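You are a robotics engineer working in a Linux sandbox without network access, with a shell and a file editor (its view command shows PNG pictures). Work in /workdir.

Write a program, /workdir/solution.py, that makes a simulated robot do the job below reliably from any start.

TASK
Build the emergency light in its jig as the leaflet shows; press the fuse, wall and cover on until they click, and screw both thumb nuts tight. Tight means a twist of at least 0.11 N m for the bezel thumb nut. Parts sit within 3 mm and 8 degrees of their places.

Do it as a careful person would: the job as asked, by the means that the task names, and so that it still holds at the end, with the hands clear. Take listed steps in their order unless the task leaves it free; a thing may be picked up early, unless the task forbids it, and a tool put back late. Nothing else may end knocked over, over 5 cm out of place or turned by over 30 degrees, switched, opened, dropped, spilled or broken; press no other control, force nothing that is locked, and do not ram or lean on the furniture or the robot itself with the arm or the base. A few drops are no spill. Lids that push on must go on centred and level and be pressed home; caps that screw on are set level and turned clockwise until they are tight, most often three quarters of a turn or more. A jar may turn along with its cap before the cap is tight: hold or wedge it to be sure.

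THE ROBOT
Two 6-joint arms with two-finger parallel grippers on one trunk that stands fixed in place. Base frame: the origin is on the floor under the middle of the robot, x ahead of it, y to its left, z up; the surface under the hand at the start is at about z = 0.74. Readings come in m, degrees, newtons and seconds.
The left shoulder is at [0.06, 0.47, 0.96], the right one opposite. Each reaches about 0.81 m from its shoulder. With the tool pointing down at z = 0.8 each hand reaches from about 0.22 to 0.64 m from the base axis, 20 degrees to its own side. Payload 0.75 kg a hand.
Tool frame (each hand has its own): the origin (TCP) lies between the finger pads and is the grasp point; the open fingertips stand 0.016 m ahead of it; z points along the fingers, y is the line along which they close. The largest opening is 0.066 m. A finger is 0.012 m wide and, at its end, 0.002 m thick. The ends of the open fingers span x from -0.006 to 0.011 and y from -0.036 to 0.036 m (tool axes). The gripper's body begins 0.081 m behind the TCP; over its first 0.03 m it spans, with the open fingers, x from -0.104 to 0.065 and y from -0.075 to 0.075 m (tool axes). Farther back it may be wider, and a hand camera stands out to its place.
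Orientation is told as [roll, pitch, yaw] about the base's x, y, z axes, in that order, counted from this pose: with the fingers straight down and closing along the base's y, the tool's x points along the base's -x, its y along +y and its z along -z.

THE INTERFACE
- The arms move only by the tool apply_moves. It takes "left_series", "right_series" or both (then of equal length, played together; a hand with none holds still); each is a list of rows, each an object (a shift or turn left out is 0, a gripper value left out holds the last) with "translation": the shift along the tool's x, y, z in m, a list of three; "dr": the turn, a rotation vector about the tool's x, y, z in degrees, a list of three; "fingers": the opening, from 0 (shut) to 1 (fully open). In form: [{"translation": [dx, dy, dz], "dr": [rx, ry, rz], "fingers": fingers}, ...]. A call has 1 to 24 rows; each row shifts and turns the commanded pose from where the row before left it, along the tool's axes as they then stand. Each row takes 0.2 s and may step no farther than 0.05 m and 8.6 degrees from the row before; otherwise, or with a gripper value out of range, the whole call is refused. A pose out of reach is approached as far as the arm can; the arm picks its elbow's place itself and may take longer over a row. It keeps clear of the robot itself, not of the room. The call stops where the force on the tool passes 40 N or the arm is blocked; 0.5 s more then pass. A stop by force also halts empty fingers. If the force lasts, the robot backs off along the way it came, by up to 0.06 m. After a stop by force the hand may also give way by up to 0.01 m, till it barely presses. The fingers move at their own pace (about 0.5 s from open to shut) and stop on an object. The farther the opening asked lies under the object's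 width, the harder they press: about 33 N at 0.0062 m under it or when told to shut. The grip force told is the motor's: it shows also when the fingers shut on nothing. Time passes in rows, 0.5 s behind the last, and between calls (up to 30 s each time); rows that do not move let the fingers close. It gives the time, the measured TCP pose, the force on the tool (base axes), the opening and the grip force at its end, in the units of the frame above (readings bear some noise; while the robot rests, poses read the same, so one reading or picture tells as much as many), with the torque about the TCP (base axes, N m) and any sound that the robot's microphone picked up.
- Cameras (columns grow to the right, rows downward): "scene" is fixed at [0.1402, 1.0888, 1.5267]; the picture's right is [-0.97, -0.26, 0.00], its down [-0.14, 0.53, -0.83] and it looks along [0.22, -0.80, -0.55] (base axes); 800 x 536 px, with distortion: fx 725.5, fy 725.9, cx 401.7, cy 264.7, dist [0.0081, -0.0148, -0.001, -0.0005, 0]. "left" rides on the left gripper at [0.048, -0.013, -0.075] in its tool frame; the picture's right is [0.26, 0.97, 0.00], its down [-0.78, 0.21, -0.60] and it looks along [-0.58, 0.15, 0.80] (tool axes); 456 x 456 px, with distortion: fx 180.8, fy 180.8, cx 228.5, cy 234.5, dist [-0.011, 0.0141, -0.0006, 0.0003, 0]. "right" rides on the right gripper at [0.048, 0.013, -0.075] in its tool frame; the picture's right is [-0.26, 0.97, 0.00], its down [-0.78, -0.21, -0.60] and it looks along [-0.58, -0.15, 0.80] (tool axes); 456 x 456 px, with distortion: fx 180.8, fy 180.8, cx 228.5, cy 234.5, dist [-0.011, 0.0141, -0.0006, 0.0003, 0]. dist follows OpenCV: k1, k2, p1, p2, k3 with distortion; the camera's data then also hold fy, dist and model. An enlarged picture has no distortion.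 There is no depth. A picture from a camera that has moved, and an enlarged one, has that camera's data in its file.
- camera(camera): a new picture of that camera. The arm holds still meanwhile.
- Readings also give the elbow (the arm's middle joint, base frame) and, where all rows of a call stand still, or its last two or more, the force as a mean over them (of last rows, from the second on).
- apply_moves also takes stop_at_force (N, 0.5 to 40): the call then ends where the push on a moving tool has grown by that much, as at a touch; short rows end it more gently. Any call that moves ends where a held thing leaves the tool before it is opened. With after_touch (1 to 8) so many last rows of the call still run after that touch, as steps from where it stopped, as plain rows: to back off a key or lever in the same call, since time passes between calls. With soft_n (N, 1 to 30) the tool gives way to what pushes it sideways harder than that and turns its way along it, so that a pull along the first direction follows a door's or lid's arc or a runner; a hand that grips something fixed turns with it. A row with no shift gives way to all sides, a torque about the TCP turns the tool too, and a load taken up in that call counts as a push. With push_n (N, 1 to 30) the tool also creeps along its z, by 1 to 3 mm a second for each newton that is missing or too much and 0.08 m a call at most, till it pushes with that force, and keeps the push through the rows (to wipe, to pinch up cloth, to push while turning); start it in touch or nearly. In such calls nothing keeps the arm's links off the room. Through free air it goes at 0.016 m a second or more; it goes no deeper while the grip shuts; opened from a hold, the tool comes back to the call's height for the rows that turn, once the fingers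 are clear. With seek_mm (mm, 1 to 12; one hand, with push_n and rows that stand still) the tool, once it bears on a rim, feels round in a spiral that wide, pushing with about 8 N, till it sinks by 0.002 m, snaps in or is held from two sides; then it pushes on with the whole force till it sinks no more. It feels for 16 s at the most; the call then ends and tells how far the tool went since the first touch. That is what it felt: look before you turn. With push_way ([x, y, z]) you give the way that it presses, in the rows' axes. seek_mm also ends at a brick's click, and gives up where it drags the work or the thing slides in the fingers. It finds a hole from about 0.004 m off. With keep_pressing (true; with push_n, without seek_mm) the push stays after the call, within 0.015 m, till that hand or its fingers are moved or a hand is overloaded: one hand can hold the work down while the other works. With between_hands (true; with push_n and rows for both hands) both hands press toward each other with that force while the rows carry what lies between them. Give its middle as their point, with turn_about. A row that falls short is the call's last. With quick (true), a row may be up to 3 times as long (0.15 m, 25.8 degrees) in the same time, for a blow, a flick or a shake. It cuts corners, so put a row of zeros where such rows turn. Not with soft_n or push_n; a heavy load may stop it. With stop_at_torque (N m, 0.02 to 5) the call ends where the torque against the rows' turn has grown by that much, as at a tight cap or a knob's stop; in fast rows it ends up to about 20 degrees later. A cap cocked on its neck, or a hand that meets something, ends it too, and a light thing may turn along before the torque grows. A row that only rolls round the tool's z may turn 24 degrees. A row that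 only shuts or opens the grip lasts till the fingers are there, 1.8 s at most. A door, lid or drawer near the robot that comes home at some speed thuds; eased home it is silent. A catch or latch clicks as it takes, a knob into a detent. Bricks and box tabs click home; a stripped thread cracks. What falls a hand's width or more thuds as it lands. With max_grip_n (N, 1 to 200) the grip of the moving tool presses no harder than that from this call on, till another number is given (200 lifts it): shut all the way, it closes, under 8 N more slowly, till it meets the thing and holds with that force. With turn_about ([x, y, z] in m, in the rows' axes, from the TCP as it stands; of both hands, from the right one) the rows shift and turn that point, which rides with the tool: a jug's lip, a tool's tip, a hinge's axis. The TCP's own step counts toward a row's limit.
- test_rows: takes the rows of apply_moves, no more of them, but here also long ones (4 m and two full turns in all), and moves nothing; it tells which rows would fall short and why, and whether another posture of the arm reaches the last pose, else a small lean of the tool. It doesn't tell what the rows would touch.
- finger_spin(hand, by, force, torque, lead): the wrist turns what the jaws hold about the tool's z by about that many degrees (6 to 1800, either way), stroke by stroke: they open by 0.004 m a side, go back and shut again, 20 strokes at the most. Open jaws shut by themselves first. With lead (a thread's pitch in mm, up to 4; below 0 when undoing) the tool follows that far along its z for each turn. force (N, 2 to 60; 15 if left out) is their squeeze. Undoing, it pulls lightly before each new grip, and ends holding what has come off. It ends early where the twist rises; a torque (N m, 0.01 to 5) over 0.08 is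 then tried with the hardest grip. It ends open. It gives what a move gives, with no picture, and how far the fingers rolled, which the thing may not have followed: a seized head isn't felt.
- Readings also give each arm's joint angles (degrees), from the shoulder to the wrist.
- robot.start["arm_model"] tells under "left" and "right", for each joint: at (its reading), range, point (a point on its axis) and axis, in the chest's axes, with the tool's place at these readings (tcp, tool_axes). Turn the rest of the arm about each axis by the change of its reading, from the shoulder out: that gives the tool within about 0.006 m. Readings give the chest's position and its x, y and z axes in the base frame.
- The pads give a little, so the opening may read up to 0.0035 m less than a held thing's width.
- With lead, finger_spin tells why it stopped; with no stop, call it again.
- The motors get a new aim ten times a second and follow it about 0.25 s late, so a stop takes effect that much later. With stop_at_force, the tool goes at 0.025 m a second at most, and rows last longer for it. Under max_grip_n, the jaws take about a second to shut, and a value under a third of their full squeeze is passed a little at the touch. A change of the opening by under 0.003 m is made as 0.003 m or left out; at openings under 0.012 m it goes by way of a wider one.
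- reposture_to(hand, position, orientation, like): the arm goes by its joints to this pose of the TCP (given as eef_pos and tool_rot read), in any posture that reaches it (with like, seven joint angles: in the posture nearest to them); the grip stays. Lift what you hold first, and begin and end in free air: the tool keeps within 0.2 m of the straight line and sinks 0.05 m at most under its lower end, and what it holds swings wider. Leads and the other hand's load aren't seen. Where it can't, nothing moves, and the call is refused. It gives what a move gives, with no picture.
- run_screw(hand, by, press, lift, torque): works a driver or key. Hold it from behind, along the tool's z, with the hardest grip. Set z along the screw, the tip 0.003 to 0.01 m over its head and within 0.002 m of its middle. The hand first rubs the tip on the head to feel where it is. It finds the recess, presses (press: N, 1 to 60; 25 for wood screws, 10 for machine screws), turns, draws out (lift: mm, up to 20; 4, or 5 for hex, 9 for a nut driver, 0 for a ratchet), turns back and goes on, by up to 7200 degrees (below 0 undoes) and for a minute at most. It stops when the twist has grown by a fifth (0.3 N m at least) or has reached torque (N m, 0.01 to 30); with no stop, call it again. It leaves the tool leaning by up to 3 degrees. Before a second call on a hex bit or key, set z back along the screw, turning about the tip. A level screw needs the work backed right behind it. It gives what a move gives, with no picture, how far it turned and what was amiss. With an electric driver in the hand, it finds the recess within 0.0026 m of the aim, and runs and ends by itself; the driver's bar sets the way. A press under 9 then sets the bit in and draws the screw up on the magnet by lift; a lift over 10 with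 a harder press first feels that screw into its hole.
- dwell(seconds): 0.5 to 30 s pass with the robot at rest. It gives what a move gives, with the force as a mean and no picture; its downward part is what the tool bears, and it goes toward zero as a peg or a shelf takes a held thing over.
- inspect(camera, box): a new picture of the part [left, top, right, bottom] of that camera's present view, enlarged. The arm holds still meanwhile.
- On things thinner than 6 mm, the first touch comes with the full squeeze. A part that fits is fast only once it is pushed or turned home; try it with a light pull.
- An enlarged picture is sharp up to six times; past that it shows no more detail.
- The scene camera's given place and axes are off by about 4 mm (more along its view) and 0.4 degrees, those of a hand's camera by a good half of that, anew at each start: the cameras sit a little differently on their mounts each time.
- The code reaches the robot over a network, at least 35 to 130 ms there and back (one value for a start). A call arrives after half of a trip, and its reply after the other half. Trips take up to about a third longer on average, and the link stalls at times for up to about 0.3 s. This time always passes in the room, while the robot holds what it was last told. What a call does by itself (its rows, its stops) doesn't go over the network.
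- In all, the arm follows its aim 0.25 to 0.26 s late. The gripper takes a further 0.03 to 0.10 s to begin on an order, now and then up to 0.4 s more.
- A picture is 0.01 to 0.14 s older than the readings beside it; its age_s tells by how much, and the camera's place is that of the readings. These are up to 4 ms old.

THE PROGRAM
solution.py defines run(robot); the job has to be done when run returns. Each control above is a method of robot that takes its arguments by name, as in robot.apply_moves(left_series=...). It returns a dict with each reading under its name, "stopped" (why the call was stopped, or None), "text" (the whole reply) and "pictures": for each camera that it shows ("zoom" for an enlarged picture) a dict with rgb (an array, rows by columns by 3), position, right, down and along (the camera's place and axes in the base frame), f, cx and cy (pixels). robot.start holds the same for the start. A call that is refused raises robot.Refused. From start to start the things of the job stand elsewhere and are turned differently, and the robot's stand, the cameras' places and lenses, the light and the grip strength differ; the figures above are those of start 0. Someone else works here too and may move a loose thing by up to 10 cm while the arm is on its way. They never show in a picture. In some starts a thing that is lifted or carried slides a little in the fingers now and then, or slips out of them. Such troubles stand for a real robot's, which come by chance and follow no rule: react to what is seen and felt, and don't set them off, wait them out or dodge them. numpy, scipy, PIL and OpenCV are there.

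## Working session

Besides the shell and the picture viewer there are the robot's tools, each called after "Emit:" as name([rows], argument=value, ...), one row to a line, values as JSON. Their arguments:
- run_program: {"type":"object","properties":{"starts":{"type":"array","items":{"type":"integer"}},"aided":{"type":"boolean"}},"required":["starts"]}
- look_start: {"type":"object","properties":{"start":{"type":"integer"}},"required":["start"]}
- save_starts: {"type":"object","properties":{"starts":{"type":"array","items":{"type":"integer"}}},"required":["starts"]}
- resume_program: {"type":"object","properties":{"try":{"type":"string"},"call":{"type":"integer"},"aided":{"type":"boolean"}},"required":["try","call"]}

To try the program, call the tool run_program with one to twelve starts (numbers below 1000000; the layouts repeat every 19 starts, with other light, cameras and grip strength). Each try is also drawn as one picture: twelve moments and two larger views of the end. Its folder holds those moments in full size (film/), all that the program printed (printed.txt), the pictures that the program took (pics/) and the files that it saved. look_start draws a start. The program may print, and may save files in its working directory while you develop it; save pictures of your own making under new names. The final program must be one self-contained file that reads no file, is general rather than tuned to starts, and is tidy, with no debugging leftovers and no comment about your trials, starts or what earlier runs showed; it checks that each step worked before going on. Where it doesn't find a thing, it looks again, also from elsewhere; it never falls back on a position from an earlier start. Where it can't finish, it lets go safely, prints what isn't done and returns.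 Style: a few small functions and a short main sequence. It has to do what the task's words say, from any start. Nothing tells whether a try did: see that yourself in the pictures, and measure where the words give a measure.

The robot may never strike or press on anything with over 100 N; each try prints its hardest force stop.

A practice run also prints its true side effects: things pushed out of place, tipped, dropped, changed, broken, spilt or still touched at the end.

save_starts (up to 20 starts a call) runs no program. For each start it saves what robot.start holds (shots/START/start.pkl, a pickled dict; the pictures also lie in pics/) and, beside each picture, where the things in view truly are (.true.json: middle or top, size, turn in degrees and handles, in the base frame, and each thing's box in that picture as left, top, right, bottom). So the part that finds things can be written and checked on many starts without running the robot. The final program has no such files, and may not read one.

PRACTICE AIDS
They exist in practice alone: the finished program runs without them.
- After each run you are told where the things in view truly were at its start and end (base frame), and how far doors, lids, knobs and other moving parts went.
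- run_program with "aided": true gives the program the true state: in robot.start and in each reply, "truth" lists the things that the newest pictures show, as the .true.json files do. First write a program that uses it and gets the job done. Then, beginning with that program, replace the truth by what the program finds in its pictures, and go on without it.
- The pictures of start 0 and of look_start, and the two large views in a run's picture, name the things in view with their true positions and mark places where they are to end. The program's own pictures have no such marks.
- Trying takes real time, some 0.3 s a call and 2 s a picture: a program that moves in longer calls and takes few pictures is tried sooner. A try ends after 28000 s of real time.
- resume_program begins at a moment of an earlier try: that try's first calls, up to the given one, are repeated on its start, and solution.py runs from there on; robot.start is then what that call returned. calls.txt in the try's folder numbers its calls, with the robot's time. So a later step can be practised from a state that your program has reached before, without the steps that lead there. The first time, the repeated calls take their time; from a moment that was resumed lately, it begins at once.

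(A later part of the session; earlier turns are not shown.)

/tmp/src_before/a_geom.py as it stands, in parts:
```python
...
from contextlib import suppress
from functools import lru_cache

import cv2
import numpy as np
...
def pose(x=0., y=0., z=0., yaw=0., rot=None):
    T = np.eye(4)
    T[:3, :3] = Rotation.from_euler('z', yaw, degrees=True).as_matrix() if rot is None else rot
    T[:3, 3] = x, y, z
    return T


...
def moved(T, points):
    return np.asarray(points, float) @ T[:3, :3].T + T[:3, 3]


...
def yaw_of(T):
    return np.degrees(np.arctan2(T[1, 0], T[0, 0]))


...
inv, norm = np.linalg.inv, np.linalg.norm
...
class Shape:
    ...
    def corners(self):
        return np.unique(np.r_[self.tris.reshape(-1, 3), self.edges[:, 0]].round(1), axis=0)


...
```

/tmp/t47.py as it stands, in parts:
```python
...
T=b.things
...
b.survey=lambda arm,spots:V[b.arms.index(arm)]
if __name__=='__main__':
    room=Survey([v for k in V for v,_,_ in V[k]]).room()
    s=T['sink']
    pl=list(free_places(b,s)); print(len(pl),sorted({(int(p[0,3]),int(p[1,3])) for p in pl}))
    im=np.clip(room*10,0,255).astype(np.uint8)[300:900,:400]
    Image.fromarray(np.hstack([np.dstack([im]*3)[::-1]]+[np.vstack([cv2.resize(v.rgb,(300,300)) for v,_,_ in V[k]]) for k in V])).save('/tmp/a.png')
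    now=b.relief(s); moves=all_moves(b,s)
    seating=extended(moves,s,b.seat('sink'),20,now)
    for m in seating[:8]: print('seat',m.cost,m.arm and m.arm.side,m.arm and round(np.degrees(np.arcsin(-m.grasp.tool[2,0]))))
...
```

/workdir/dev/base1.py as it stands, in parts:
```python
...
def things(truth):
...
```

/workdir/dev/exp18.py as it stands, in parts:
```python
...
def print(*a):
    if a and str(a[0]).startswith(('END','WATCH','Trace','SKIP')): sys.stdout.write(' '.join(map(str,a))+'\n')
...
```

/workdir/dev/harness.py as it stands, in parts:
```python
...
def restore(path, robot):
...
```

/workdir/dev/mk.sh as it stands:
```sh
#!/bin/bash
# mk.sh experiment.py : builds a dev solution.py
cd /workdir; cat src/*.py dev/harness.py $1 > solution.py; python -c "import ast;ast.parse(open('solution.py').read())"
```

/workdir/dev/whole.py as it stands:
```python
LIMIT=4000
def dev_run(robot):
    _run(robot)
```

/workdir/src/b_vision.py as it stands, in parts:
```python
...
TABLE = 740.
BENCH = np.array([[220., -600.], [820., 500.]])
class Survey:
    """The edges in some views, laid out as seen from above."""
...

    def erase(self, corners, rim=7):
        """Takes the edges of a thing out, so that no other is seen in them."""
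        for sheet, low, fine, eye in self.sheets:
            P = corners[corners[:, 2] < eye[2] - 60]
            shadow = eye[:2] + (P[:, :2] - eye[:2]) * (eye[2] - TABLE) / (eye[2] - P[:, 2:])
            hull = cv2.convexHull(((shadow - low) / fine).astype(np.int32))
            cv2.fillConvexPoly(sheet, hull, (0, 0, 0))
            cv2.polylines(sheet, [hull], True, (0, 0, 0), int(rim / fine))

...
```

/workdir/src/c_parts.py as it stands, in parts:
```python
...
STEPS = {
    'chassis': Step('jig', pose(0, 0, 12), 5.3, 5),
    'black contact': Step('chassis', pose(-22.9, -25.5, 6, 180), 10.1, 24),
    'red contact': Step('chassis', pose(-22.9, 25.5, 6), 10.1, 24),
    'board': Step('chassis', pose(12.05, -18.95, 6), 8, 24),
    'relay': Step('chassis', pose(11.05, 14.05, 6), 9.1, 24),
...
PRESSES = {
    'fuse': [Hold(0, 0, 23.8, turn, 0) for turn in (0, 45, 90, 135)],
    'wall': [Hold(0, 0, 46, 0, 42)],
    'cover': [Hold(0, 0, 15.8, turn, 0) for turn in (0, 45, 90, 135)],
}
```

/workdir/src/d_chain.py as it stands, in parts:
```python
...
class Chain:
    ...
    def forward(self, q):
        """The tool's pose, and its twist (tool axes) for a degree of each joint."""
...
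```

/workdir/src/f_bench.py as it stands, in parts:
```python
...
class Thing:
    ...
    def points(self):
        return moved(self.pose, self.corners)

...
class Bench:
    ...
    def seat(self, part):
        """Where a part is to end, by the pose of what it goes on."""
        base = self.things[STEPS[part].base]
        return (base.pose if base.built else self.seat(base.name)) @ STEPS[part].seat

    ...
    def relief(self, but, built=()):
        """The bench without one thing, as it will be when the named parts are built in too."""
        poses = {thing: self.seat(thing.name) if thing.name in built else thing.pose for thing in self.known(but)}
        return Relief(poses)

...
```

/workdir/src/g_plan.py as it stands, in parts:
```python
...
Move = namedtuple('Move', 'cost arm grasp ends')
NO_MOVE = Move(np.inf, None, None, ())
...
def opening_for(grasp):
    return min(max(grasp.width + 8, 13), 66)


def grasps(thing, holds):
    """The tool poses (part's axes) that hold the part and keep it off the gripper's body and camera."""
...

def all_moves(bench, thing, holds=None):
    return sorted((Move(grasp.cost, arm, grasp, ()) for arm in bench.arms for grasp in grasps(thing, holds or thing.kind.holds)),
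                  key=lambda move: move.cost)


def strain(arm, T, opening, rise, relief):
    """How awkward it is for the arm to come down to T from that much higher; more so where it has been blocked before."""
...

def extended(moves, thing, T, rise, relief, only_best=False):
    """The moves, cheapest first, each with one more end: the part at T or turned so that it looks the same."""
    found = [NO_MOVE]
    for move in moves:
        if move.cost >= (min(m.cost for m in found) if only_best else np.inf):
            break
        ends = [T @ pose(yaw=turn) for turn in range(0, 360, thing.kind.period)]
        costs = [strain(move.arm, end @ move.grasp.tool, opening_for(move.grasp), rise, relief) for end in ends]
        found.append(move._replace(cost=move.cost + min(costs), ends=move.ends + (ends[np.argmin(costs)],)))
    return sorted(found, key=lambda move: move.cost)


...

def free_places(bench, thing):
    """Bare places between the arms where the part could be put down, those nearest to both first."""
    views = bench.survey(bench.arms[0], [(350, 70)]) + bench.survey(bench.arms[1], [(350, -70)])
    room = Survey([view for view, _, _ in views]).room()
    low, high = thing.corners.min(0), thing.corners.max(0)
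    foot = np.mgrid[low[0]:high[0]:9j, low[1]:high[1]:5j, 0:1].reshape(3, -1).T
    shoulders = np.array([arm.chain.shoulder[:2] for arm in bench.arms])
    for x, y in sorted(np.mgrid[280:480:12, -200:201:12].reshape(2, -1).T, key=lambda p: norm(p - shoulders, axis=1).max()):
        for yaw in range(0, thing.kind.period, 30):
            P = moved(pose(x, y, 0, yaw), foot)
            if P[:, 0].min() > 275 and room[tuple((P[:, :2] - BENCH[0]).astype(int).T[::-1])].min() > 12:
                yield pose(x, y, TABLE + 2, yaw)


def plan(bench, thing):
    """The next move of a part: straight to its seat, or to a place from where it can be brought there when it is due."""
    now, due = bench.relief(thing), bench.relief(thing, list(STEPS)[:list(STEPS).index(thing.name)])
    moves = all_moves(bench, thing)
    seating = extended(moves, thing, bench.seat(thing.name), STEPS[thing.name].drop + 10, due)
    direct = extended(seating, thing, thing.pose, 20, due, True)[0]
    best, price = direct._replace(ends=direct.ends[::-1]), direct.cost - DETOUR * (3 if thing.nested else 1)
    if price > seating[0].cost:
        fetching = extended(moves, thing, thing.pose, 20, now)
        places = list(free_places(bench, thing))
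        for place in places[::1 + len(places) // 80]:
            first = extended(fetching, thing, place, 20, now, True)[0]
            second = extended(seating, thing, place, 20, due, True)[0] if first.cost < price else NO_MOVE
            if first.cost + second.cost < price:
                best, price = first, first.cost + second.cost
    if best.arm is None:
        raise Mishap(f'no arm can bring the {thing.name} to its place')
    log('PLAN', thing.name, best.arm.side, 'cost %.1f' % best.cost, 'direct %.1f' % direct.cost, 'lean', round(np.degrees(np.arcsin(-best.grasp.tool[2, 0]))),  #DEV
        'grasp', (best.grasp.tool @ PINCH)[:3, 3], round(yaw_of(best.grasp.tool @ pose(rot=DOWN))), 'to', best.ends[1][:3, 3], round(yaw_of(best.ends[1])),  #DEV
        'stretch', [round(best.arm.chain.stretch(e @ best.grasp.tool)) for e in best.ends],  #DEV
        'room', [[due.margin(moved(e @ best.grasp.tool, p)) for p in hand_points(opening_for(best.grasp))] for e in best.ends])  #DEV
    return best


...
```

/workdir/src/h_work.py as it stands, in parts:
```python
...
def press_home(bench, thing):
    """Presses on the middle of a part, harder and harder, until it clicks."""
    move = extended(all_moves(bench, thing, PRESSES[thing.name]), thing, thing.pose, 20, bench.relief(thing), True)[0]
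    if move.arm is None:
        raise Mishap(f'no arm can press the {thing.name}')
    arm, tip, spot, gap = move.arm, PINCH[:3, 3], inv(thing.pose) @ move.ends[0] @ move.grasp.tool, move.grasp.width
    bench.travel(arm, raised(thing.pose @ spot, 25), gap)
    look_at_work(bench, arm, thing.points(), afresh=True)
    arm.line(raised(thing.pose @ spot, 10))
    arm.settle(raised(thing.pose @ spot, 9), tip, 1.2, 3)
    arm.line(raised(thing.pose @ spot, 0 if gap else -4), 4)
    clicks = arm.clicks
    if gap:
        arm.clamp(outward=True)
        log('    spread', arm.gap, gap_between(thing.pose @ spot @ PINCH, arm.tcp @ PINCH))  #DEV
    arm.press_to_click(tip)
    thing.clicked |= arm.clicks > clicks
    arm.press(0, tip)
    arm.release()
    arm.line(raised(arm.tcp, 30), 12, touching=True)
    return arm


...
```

View /tmp/a.png

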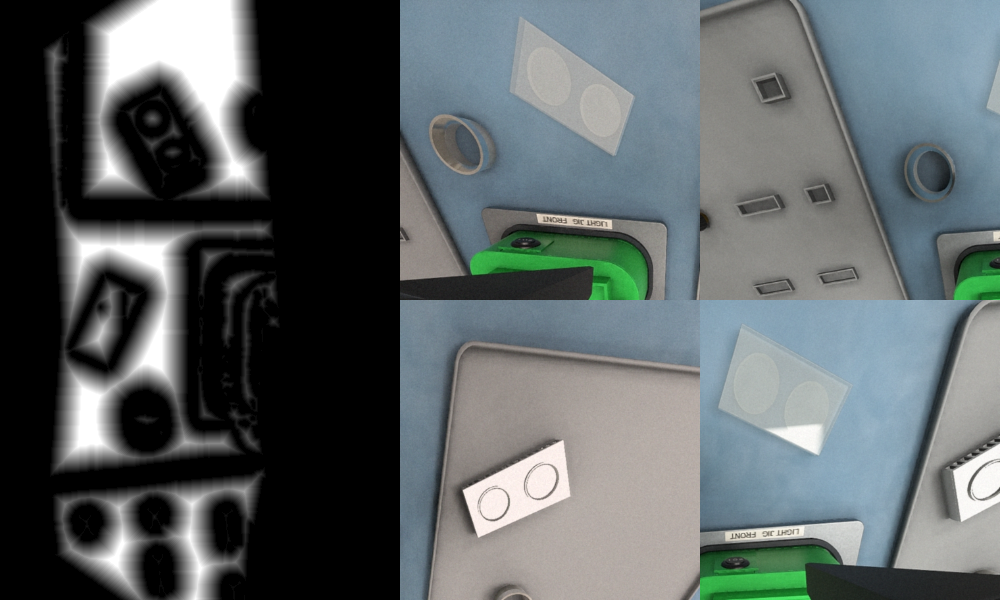

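```bash
cd /workdir; export OMP_NUM_THREADS=1 OPENBLAS_NUM_THREADS=1; python3 - <<'EOF'
def sub(p,a,b):
    s=open(p).read(); assert s.count(a)==1,(p,a,s.count(a)); open(p,'w').write(s.replace(a,b))
s=open('src/g_plan.py').read()
a=s.index('def free_places'); b=s.index('def plan(')
s=s[:a]+'''def free_places(bench, thing):
    """Bare places where the part could be put down, well spread, each with a cost for how cramped it is."""
    survey = Survey([view for arm, y in zip(bench.arms, (70, -70)) for view, _, _ in bench.survey(arm, [(350, y)])])
    if not thing.nested:
        survey.erase(thing.points(), bare=True)
    room, low, high = survey.room(), thing.corners.min(0), thing.corners.max(0)
    foot = np.mgrid[low[0]:high[0]:13j, low[1]:high[1]:7j, 0:1].reshape(3, -1).T
    spots, places = np.mgrid[280:480:6, -290:291:6].reshape(2, -1).T, []
    for yaw in range(0, thing.kind.period, 30):
        P = spots[:, None] + moved(pose(yaw=yaw), foot)[:, :2]
        margins = room[tuple((P - BENCH[0]).astype(int).T[::-1])].min(0) * (P[..., 0].min(1) > 275)
        while margins.max() > 6:
            spot = spots[np.argmax(np.minimum(margins, 16) - abs(spots[:, 1]) / 300)]
            places.append((pose(*spot, TABLE + 2, yaw), max(13 - margins.max(), 0) / 2))
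            margins[norm(spots - spot, axis=1) < 32] = 0
    return places


'''+s[b:]
open('src/g_plan.py','w').write(s)
sub('src/g_plan.py','''        places = list(free_places(bench, thing))
        for place in places[::1 + len(places) // 80]:
            first = extended(fetching, thing, place, 20, now, True)[0]
            second = extended(seating, thing, place, 20, due, True)[0] if first.cost < price else NO_MOVE
            if first.cost + second.cost < price:
                best, price = first, first.cost + second.cost
''','''        for place, cramped in free_places(bench, thing):
            first = cheapest(fetching, thing, place, now, price - cramped - seating[0].cost)
            second = cheapest(seating, thing, place, due, price - cramped - first.cost)
            if second.arm:
                best, price = first, first.cost + second.cost + cramped
''')
s=open('src/g_plan.py').read()
a=s.index('def extended'); b=s.index('def free_places')
s=s[:a]+'''def extended(move, thing, T, rise, relief):
    """The move with one more end: the part at T or turned so that it looks the same."""
    ends = [T @ pose(yaw=turn) for turn in range(0, 360, thing.kind.period)]
    costs = [strain(move.arm, end @ move.grasp.tool, opening_for(move.grasp), rise, relief) for end in ends]
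    return move._replace(cost=move.cost + min(costs), ends=move.ends + (ends[np.argmin(costs)],))


def ranked(moves):
    return sorted(moves, key=lambda move: move.cost)


def cheapest(moves, thing, T, relief, limit=np.inf):
    """The best of the ranked moves once it is extended to T, if that costs less than the limit."""
    best = NO_MOVE
    for move in takewhile(lambda move: move.cost < min(best.cost, limit), moves):
        move = extended(move, thing, T, 20, relief)
        best = move if move.cost < min(best.cost, limit) else best
    return best


def fetching_cost(bench, thing, relief):
    return cheapest(all_moves(bench, thing), thing, thing.pose, relief).cost


'''+s[b:]
open('src/g_plan.py','w').write(s)
sub('src/g_plan.py','''    return sorted((Move(grasp.cost, arm, grasp, ()) for arm in bench.arms for grasp in grasps(thing, holds or thing.kind.holds)),
                  key=lambda move: move.cost)
''','''    return ranked(Move(grasp.cost, arm, grasp, ()) for arm in bench.arms for grasp in grasps(thing, holds or thing.kind.holds))
''')
sub('src/g_plan.py','''def ranked(moves):
    return sorted(moves, key=lambda move: move.cost)


''','')
sub('src/g_plan.py','''def all_moves(''','''def ranked(moves):
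    return sorted(moves, key=lambda move: move.cost)


def all_moves(''')
sub('src/g_plan.py','''    seating = extended(moves, thing, bench.seat(thing.name), STEPS[thing.name].drop + 10, due)
    direct = extended(seating, thing, thing.pose, 20, due, True)[0]
''','''    seating = ranked(extended(move, thing, bench.seat(thing.name), STEPS[thing.name].drop + 10, due) for move in moves)
    direct = cheapest(seating, thing, thing.pose, due)
''')
sub('src/g_plan.py','''        fetching = extended(moves, thing, thing.pose, 20, now)
''','''        fetching = ranked(extended(move, thing, thing.pose, 20, now) for move in moves)
''')
sub('src/h_work.py',"move = extended(all_moves(bench, thing, PRESSES[thing.name]), thing, thing.pose, 20, bench.relief(thing), True)[0]","move = cheapest(all_moves(bench, thing, PRESSES[thing.name]), thing, thing.pose, bench.relief(thing))")
sub('src/b_vision.py','''    def erase(self, corners, rim=7):
        """Takes the edges of a thing out, so that no other is seen in them."""''','''    def erase(self, corners, rim=7, bare=False):
        """Takes the edges of a thing out, so that no other is seen in them; its place counts as unseen or as bare."""''')
sub('src/b_vision.py','''            cv2.fillConvexPoly(sheet, hull, (0, 0, 0))
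            cv2.polylines(sheet, [hull], True, (0, 0, 0), int(rim / fine))''','''            cv2.fillConvexPoly(sheet, hull, (0, 0, int(bare)))
            cv2.polylines(sheet, [hull], True, (0, 0, int(bare)), int(rim / fine))''')
sub('src/a_geom.py','from functools import lru_cache\n','from functools import lru_cache\nfrom itertools import takewhile\n')
EOF
grep -n "extended(" src/*.py | cut -c1-120; head -30 src/a_geom.py
python3 - <<'EOF'
s=open('/tmp/t47.py').read()
s=s[:s.index("if __name__")]+'''
s=T['sink']
t=time.time(); pl=free_places(b,s); print(len(pl),time.time()-t); print([(int(p[0,3]),int(p[1,3]),round(yaw_of(p)),round(float(c),1)) for p,c in pl][:60])
t=time.time(); m=plan(b,s); print(time.time()-t)
s.pose=m.ends[1]; plan(b,s)
'''
open('/tmp/t48.py','w').write(s)
EOF
timeout 250 python3 /tmp/t48.py
```

```text
src/g_plan.py:50:def extended(move, thing, T, rise, relief):
src/g_plan.py:61:        move = extended(move, thing, T, 20, relief)
src/g_plan.py:92:    seating = ranked(extended(move, thing, bench.seat(thing.name), STEPS[thing.name].drop + 10, due) fo
src/g_plan.py:96:        fetching = ranked(extended(move, thing, thing.pose, 20, now) for move in moves)
from collections import namedtuple
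from contextlib import suppress
from functools import lru_cache
from itertools import takewhile

import cv2
import numpy as np
from scipy.spatial.transform import Rotation


# ---------------------------------------------------------------- poses (4 x 4, mm and degrees)

def pose(x=0., y=0., z=0., yaw=0., rot=None):
    T = np.eye(4)
    T[:3, :3] = Rotation.from_euler('z', yaw, degrees=True).as_matrix() if rot is None else rot
    T[:3, 3] = x, y, z
    return T


def twist(v):
    """The pose of a shift v[:3] and a rotation vector v[3:]."""
    return pose(*v[:3], rot=Rotation.from_rotvec(v[3:], degrees=True).as_matrix())


def untwist(T):
    return np.r_[T[:3, 3], Rotation.from_matrix(T[:3, :3]).as_rotvec(degrees=True)]


def moved(T, points):
    return np.asarray(points, float) @ T[:3, :3].T + T[:3, 3]
41 0.2757234573364258
[(406, 190, 0, 0.0), (364, 220, 0, 0.0), (400, 226, 0, 0.0), (376, 250, 0, 0.0), (412, 256, 0, 0.0), (424, 286, 0, 2.2), (400, 190, 30, 0.0), (388, 220, 30, 0.0), (412, 244, 30, 0.0), (370, 250, 30, 0.0), (394, 274, 30, 0.0), (424, 214, 30, 1.2), (412, 160, 30, 1.8), (406, 190, 60, 0.0), (382, 220, 60, 0.0), (418, 220, 60, 0.0), (364, 250, 60, 0.0), (400, 250, 60, 0.0), (412, 280, 60, 0.0), (400, 190, 90, 0.0), (424, 214, 90, 0.0), (382, 220, 90, 0.0), (406, 244, 90, 0.0), (436, 256, 90, 0.0), (424, 286, 90, 0.0), (352, 238, 90, 0.0), (430, 178, 90, 2.2), (376, 262, 90, 2.6), (388, 178, 120, 0.0), (370, 208, 120, 0.0), (406, 208, 120, 0.0), (382, 238, 120, 0.0), (418, 238, 120, 0.0), (394, 268, 120, 0.0), (424, 280, 120, 0.0), (352, 250, 120, 2.6), (394, 190, 150, 0.0), (370, 214, 150, 0.0), (406, 220, 150, 0.0), (382, 244, 150, 0.0), (412, 256, 150, 0.0)]
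PLAN sink left cost 0.8 direct inf lean 10 grasp [0.   0.   7.37] 180 to [406. 190. 742.] 180 stretch [416, 419] room [[8, 8], [8, 8]]
5.132030487060547
PLAN sink left cost 4.0 direct 4.0 lean 35 grasp [0.   0.   9.37] 0 to [468.39 -34.67 826.19] -92 stretch [360, 567] room [[8, 8], [4, 8]]
```

```bash
cd /workdir; export OMP_NUM_THREADS=1 OPENBLAS_NUM_THREADS=1; python3 - <<'EOF'
def sub(p,a,b):
    s=open(p).read(); assert s.count(a)==1,(p,a,s.count(a)); open(p,'w').write(s.replace(a,b))
sub('src/g_plan.py',"second = cheapest(seating, thing, place, due, price - cramped - first.cost)","second = cheapest(seating, thing, place, due, price - cramped - first.cost) if first.arm else NO_MOVE")
EOF
sed -n 85,112p src/g_plan.py | cut -c1-160
cat > /tmp/t49.py <<'EOF'
exec(open('/workdir/dev/lib2.py').read())
for run in ('043_start54','043_start46','043_start47'):
    b,_,_=restore('/workdir/runs/%s/ck_after_find_the_parts.pkl'%run,None)
    _,shots,_=restore('/workdir/runs/%s/ck_shots.pkl'%run,None)
    views=[]
    for v,a,q in shots:
        arm=b.arms[a.side=='right']; v.camera=arm.chain.forward(q+arm.offsets)[0]@arm.mount
        views.append((v,arm,q))
    b.survey=lambda arm,spots:[s for s in views if s[1] is arm]
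    print('==',run)
    for n in ('chassis','black contact','board','wall','switch','cover','sink','right led','bezel'):
        t=time.time()
        try: plan(b,b.things[n])
        except Mishap as e: print(e)
        print('    %.1f s'%(time.time()-t))
EOF
timeout 500 python3 /tmp/t49.py 2>&1 | cut -c1-170 | paste - - ; grep -h "PLAN" runs/043_start54/log.txt | cut -c1-150 | grep "chassis\|black\|board\|wall\|switch\|cover\|sink\|right led\|bezel"
```

```text
    return places


def plan(bench, thing):
    """The next move of a part: straight to its seat, or to a place from where it can be brought there when it is due."""
    now, due = bench.relief(thing), bench.relief(thing, list(STEPS)[:list(STEPS).index(thing.name)])
    moves = all_moves(bench, thing)
    seating = ranked(extended(move, thing, bench.seat(thing.name), STEPS[thing.name].drop + 10, due) for move in moves)
    direct = cheapest(seating, thing, thing.pose, due)
    best, price = direct._replace(ends=direct.ends[::-1]), direct.cost - DETOUR * (3 if thing.nested else 1)
    if price > seating[0].cost:
        fetching = ranked(extended(move, thing, thing.pose, 20, now) for move in moves)
        for place, cramped in free_places(bench, thing):
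            first = cheapest(fetching, thing, place, now, price - cramped - seating[0].cost)
            second = cheapest(seating, thing, place, due, price - cramped - first.cost) if first.arm else NO_MOVE
            if second.arm:
                best, price = first, first.cost + second.cost + cramped
    if best.arm is None:
        raise Mishap(f'no arm can bring the {thing.name} to its place')
    log('PLAN', thing.name, best.arm.side, 'cost %.1f' % best.cost, 'direct %.1f' % direct.cost, 'lean', round(np.degrees(np.arcsin(-best.grasp.tool[2, 0]))),  
        'grasp', (best.grasp.tool @ PINCH)[:3, 3], round(yaw_of(best.grasp.tool @ pose(rot=DOWN))), 'to', best.ends[1][:3, 3], round(yaw_of(best.ends[1])),  #DE
        'stretch', [round(best.arm.chain.stretch(e @ best.grasp.tool)) for e in best.ends],  #DEV
        'room', [[due.margin(moved(e @ best.grasp.tool, p)) for p in hand_points(opening_for(best.grasp))] for e in best.ends])  #DEV
    return best


def plan_strokes(bench, nut):
    """The arm and grasp that turn a nut in the longest strokes, and the nut's poses at both ends of a stroke."""
== 043_start54	PLAN chassis left cost 5.4 direct 5.4 lean 40 grasp [-17.     0.    21.71] 0 to [ 422.59 -129.56  752.  ] -90 stretch [263, 575] room [[8, 8], [8, 8]]
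    1.8 s	PLAN black contact right cost 1.9 direct 1.9 lean 5 grasp [ 0.    0.   28.94] 0 to [ 397.02 -106.74  758.  ] 90 stretch [292, 486] room [[8, 8], [8, 8]]
    0.3 s	PLAN board right cost 1.7 direct 1.7 lean 10 grasp [-7.   -2.2  14.87] 180 to [ 403.68 -141.67  758.  ] -90 stretch [300, 456] room [[8, 8], [4, 8]]
    0.2 s	PLAN wall left cost 4.8 direct 4.8 lean 40 grasp [  0.   -36.8   41.21] 0 to [ 422.59 -129.56  758.  ] -90 stretch [333, 566] room [[8, 8], [4, 8]]
    0.4 s	PLAN switch right cost 1.5 direct 1.5 lean 5 grasp [ 0.    0.   30.64] 180 to [ 385.88 -157.67  779.7 ] -90 stretch [387, 445] room [[8, 8], [4, 8]]
    0.4 s	PLAN cover left cost 6.1 direct 6.1 lean 40 grasp [-18.     0.    11.21] 0 to [ 422.59 -129.56  809.5 ] -90 stretch [466, 575] room [[8, 8], [4, 8]]
    2.5 s	PLAN sink right cost 1.3 direct 1.3 lean 10 grasp [0.   0.   7.37] 0 to [ 422.59 -129.56  825.3 ] 90 stretch [542, 482] room [[8, 8], [4, 8]]
    0.5 s	PLAN right led left cost 0.8 direct 6.5 lean 15 grasp [0.   0.   7.79] 0 to [346.  34. 742.] -60 stretch [549, 469] room [[8, 8], [8, 8]]
    3.4 s	PLAN bezel right cost 4.4 direct 4.4 lean 5 grasp [0.   0.   2.94] 180 to [ 422.59 -129.56  867.9 ] -90 stretch [592, 503] room [[4, 8], [8, 8]]
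    1.4 s	== 043_start46
PLAN chassis left cost 3.2 direct 3.2 lean 30 grasp [-17.   0.  21.] 0 to [523.34  20.8  752.  ] -90 stretch [335, 567] room [[8, 8], [8, 8]]	    0.2 s
PLAN black contact right cost 5.7 direct 5.7 lean 40 grasp [ 0.    0.   31.71] 0 to [497.75  43.59 758.  ] 90 stretch [529, 579] room [[8, 8], [8, 8]]	    0.3 s
PLAN board right cost 4.1 direct 4.1 lean 35 grasp [-7.   -2.2  16.87] 180 to [504.44   8.67 758.  ] -90 stretch [413, 574] room [[8, 8], [8, 8]]	    0.2 s
PLAN wall left cost 2.2 direct 2.2 lean 25 grasp [  0.   -36.8   40.11] 0 to [523.34  20.8  758.  ] -90 stretch [408, 560] room [[8, 8], [8, 8]]	    0.2 s
PLAN switch right cost 2.9 direct 2.9 lean 30 grasp [ 0.   0.  32.7] 180 to [486.66  -7.35 779.7 ] -90 stretch [496, 559] room [[8, 8], [4, 8]]	    0.2 s
PLAN cover left cost 4.1 direct 4.1 lean 35 grasp [ 0.    0.   10.87] 0 to [523.34  20.8  809.5 ] -90 stretch [551, 569] room [[8, 8], [4, 8]]	    0.4 s
PLAN sink left cost 4.2 direct 4.2 lean 35 grasp [0.   0.   9.37] 0 to [523.34  20.8  825.3 ] -90 stretch [479, 570] room [[8, 8], [4, 8]]	    0.3 s
PLAN right led left cost 2.2 direct 2.2 lean 30 grasp [0. 0. 9.] 0 to [523.43   0.3  841.3 ] -45 stretch [534, 560] room [[8, 8], [4, 8]]	    0.4 s
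PLAN bezel right cost 6.4 direct 6.4 lean 35 grasp [-24.     0.     5.37] 0 to [523.34  20.8  867.9 ] 90 stretch [554, 586] room [[8, 8], [4, 8]]	    0.5 s
== 043_start47	PLAN chassis left cost 2.9 direct 2.9 lean 25 grasp [-17.     0.    20.61] 0 to [471.6  -32.21 752.  ] -91 stretch [298, 573] room [[8, 8], [8, 8]]
    0.4 s	PLAN black contact right cost 2.2 direct 2.2 lean 15 grasp [ 0.    0.   29.79] 0 to [446.4   -8.99 758.  ] 89 stretch [410, 563] room [[8, 8], [8, 8]]
    0.5 s	PLAN board right cost 1.6 direct 1.6 lean 10 grasp [-7.   -2.2  14.87] 180 to [452.5  -44.02 758.  ] -91 stretch [384, 558] room [[8, 8], [4, 8]]
    0.3 s	PLAN wall left cost 2.5 direct 2.5 lean 25 grasp [  0.   -36.8   40.11] 0 to [471.6  -32.21 758.  ] -91 stretch [371, 560] room [[8, 8], [4, 8]]
    0.5 s	PLAN switch right cost 1.5 direct 1.5 lean 0 grasp [ 0.   0.  30.2] 180 to [434.44 -59.74 779.7 ] -91 stretch [481, 562] room [[8, 8], [8, 8]]
    0.3 s	PLAN cover left cost 3.7 direct 3.7 lean 35 grasp [ 0.    0.   10.87] 0 to [471.6  -32.21 809.5 ] -91 stretch [509, 564] room [[8, 8], [4, 8]]
    0.5 s	PLAN sink left cost 4.3 direct inf lean 40 grasp [0.   0.   9.71] 180 to [ 328. -104.  742.] 90 stretch [574, 515] room [[2, 0], [8, 8]]
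    2.4 s	PLAN right led left cost 2.8 direct 2.8 lean 35 grasp [0.   0.   9.37] 0 to [471.34 -52.71 841.3 ] -61 stretch [552, 550] room [[8, 8], [4, 8]]
    0.6 s	PLAN bezel right cost 2.0 direct 2.0 lean 20 grasp [0.   0.   4.21] 180 to [471.6  -32.21 867.9 ] -91 stretch [505, 563] room [[8, 8], [8, 8]]
    0.8 s	
[100 147] PLAN chassis left cost 5.4 direct 5.4 lean 40 grasp [-17.     0.    21.71] 0 to [ 422.59 -129.56  752.  ] -90 stretch [263, 575] room [[8, 8
[130 192] PLAN chassis left cost 5.4 direct 5.4 lean 40 grasp [-17.     0.    21.71] 0 to [ 422.59 -129.56  752.  ] -90 stretch [236, 575] room [[8, 8
[149 225] PLAN chassis left cost 5.4 direct 5.4 lean 40 grasp [-17.     0.    21.71] 0 to [ 422.59 -129.56  752.  ] -90 stretch [237, 575] room [[8, 8
[194 314] PLAN black contact right cost 1.9 direct 1.9 lean 5 grasp [ 0.    0.   28.94] 0 to [ 396.87 -105.93  757.91] 90 stretch [292, 485] room [[8,
[246 393] PLAN board right cost 1.6 direct 1.6 lean 5 grasp [-7.   -2.2  14.44] 180 to [ 403.63 -140.98  758.49] -90 stretch [306, 469] room [[8, 8], 
[340 531] PLAN wall left cost 4.8 direct 4.8 lean 40 grasp [  0.   -36.8   41.21] 0 to [ 422.83 -128.91  758.14] -90 stretch [333, 566] room [[8, 8], 
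[406 641] PLAN switch right cost 1.5 direct 1.5 lean 5 grasp [ 0.    0.   30.64] 180 to [ 385.93 -157.42  780.64] -90 stretch [387, 448] room [[8, 8],
[441 706] PLAN cover left cost 6.2 direct 6.2 lean 40 grasp [-18.     0.    11.21] 0 to [ 422.7  -128.65  810.18] -90 stretch [466, 575] room [[8, 8],
[482 768] PLAN sink right cost 1.3 direct 1.3 lean 10 grasp [0.   0.   7.37] 0 to [ 422.59 -129.05  826.96] 90 stretch [542, 484] room [[8, 8], [4, 8]
[505 802] PLAN sink right cost 1.3 direct 1.3 lean 10 grasp [0.   0.   7.37] 180 to [ 422.59 -129.05  826.96] -90 stretch [536, 484] room [[8, 8], [4,
[562 896] PLAN right led left cost 0.8 direct 6.6 lean 15 grasp [0.   0.   7.79] 0 to [304.  28. 742.] -60 stretch [549, 452] room [[8, 8], [8, 8]]
[584 938] PLAN right led right cost 1.1 direct 1.1 lean 10 grasp [0.   0.   7.37] 0 to [ 422.78 -150.77  841.87] 60 stretch [519, 463] room [[8, 8], [
[690 1103] PLAN bezel right cost 4.4 direct 4.4 lean 5 grasp [0.   0.   2.94] 180 to [ 422.65 -129.46  868.27] -90 stretch [592, 503] room [[4, 8], [8
```

```bash
cd /workdir; dev/mk.sh dev/whole.py; cp -r src /tmp/src_047
```

```text
(no output)
```

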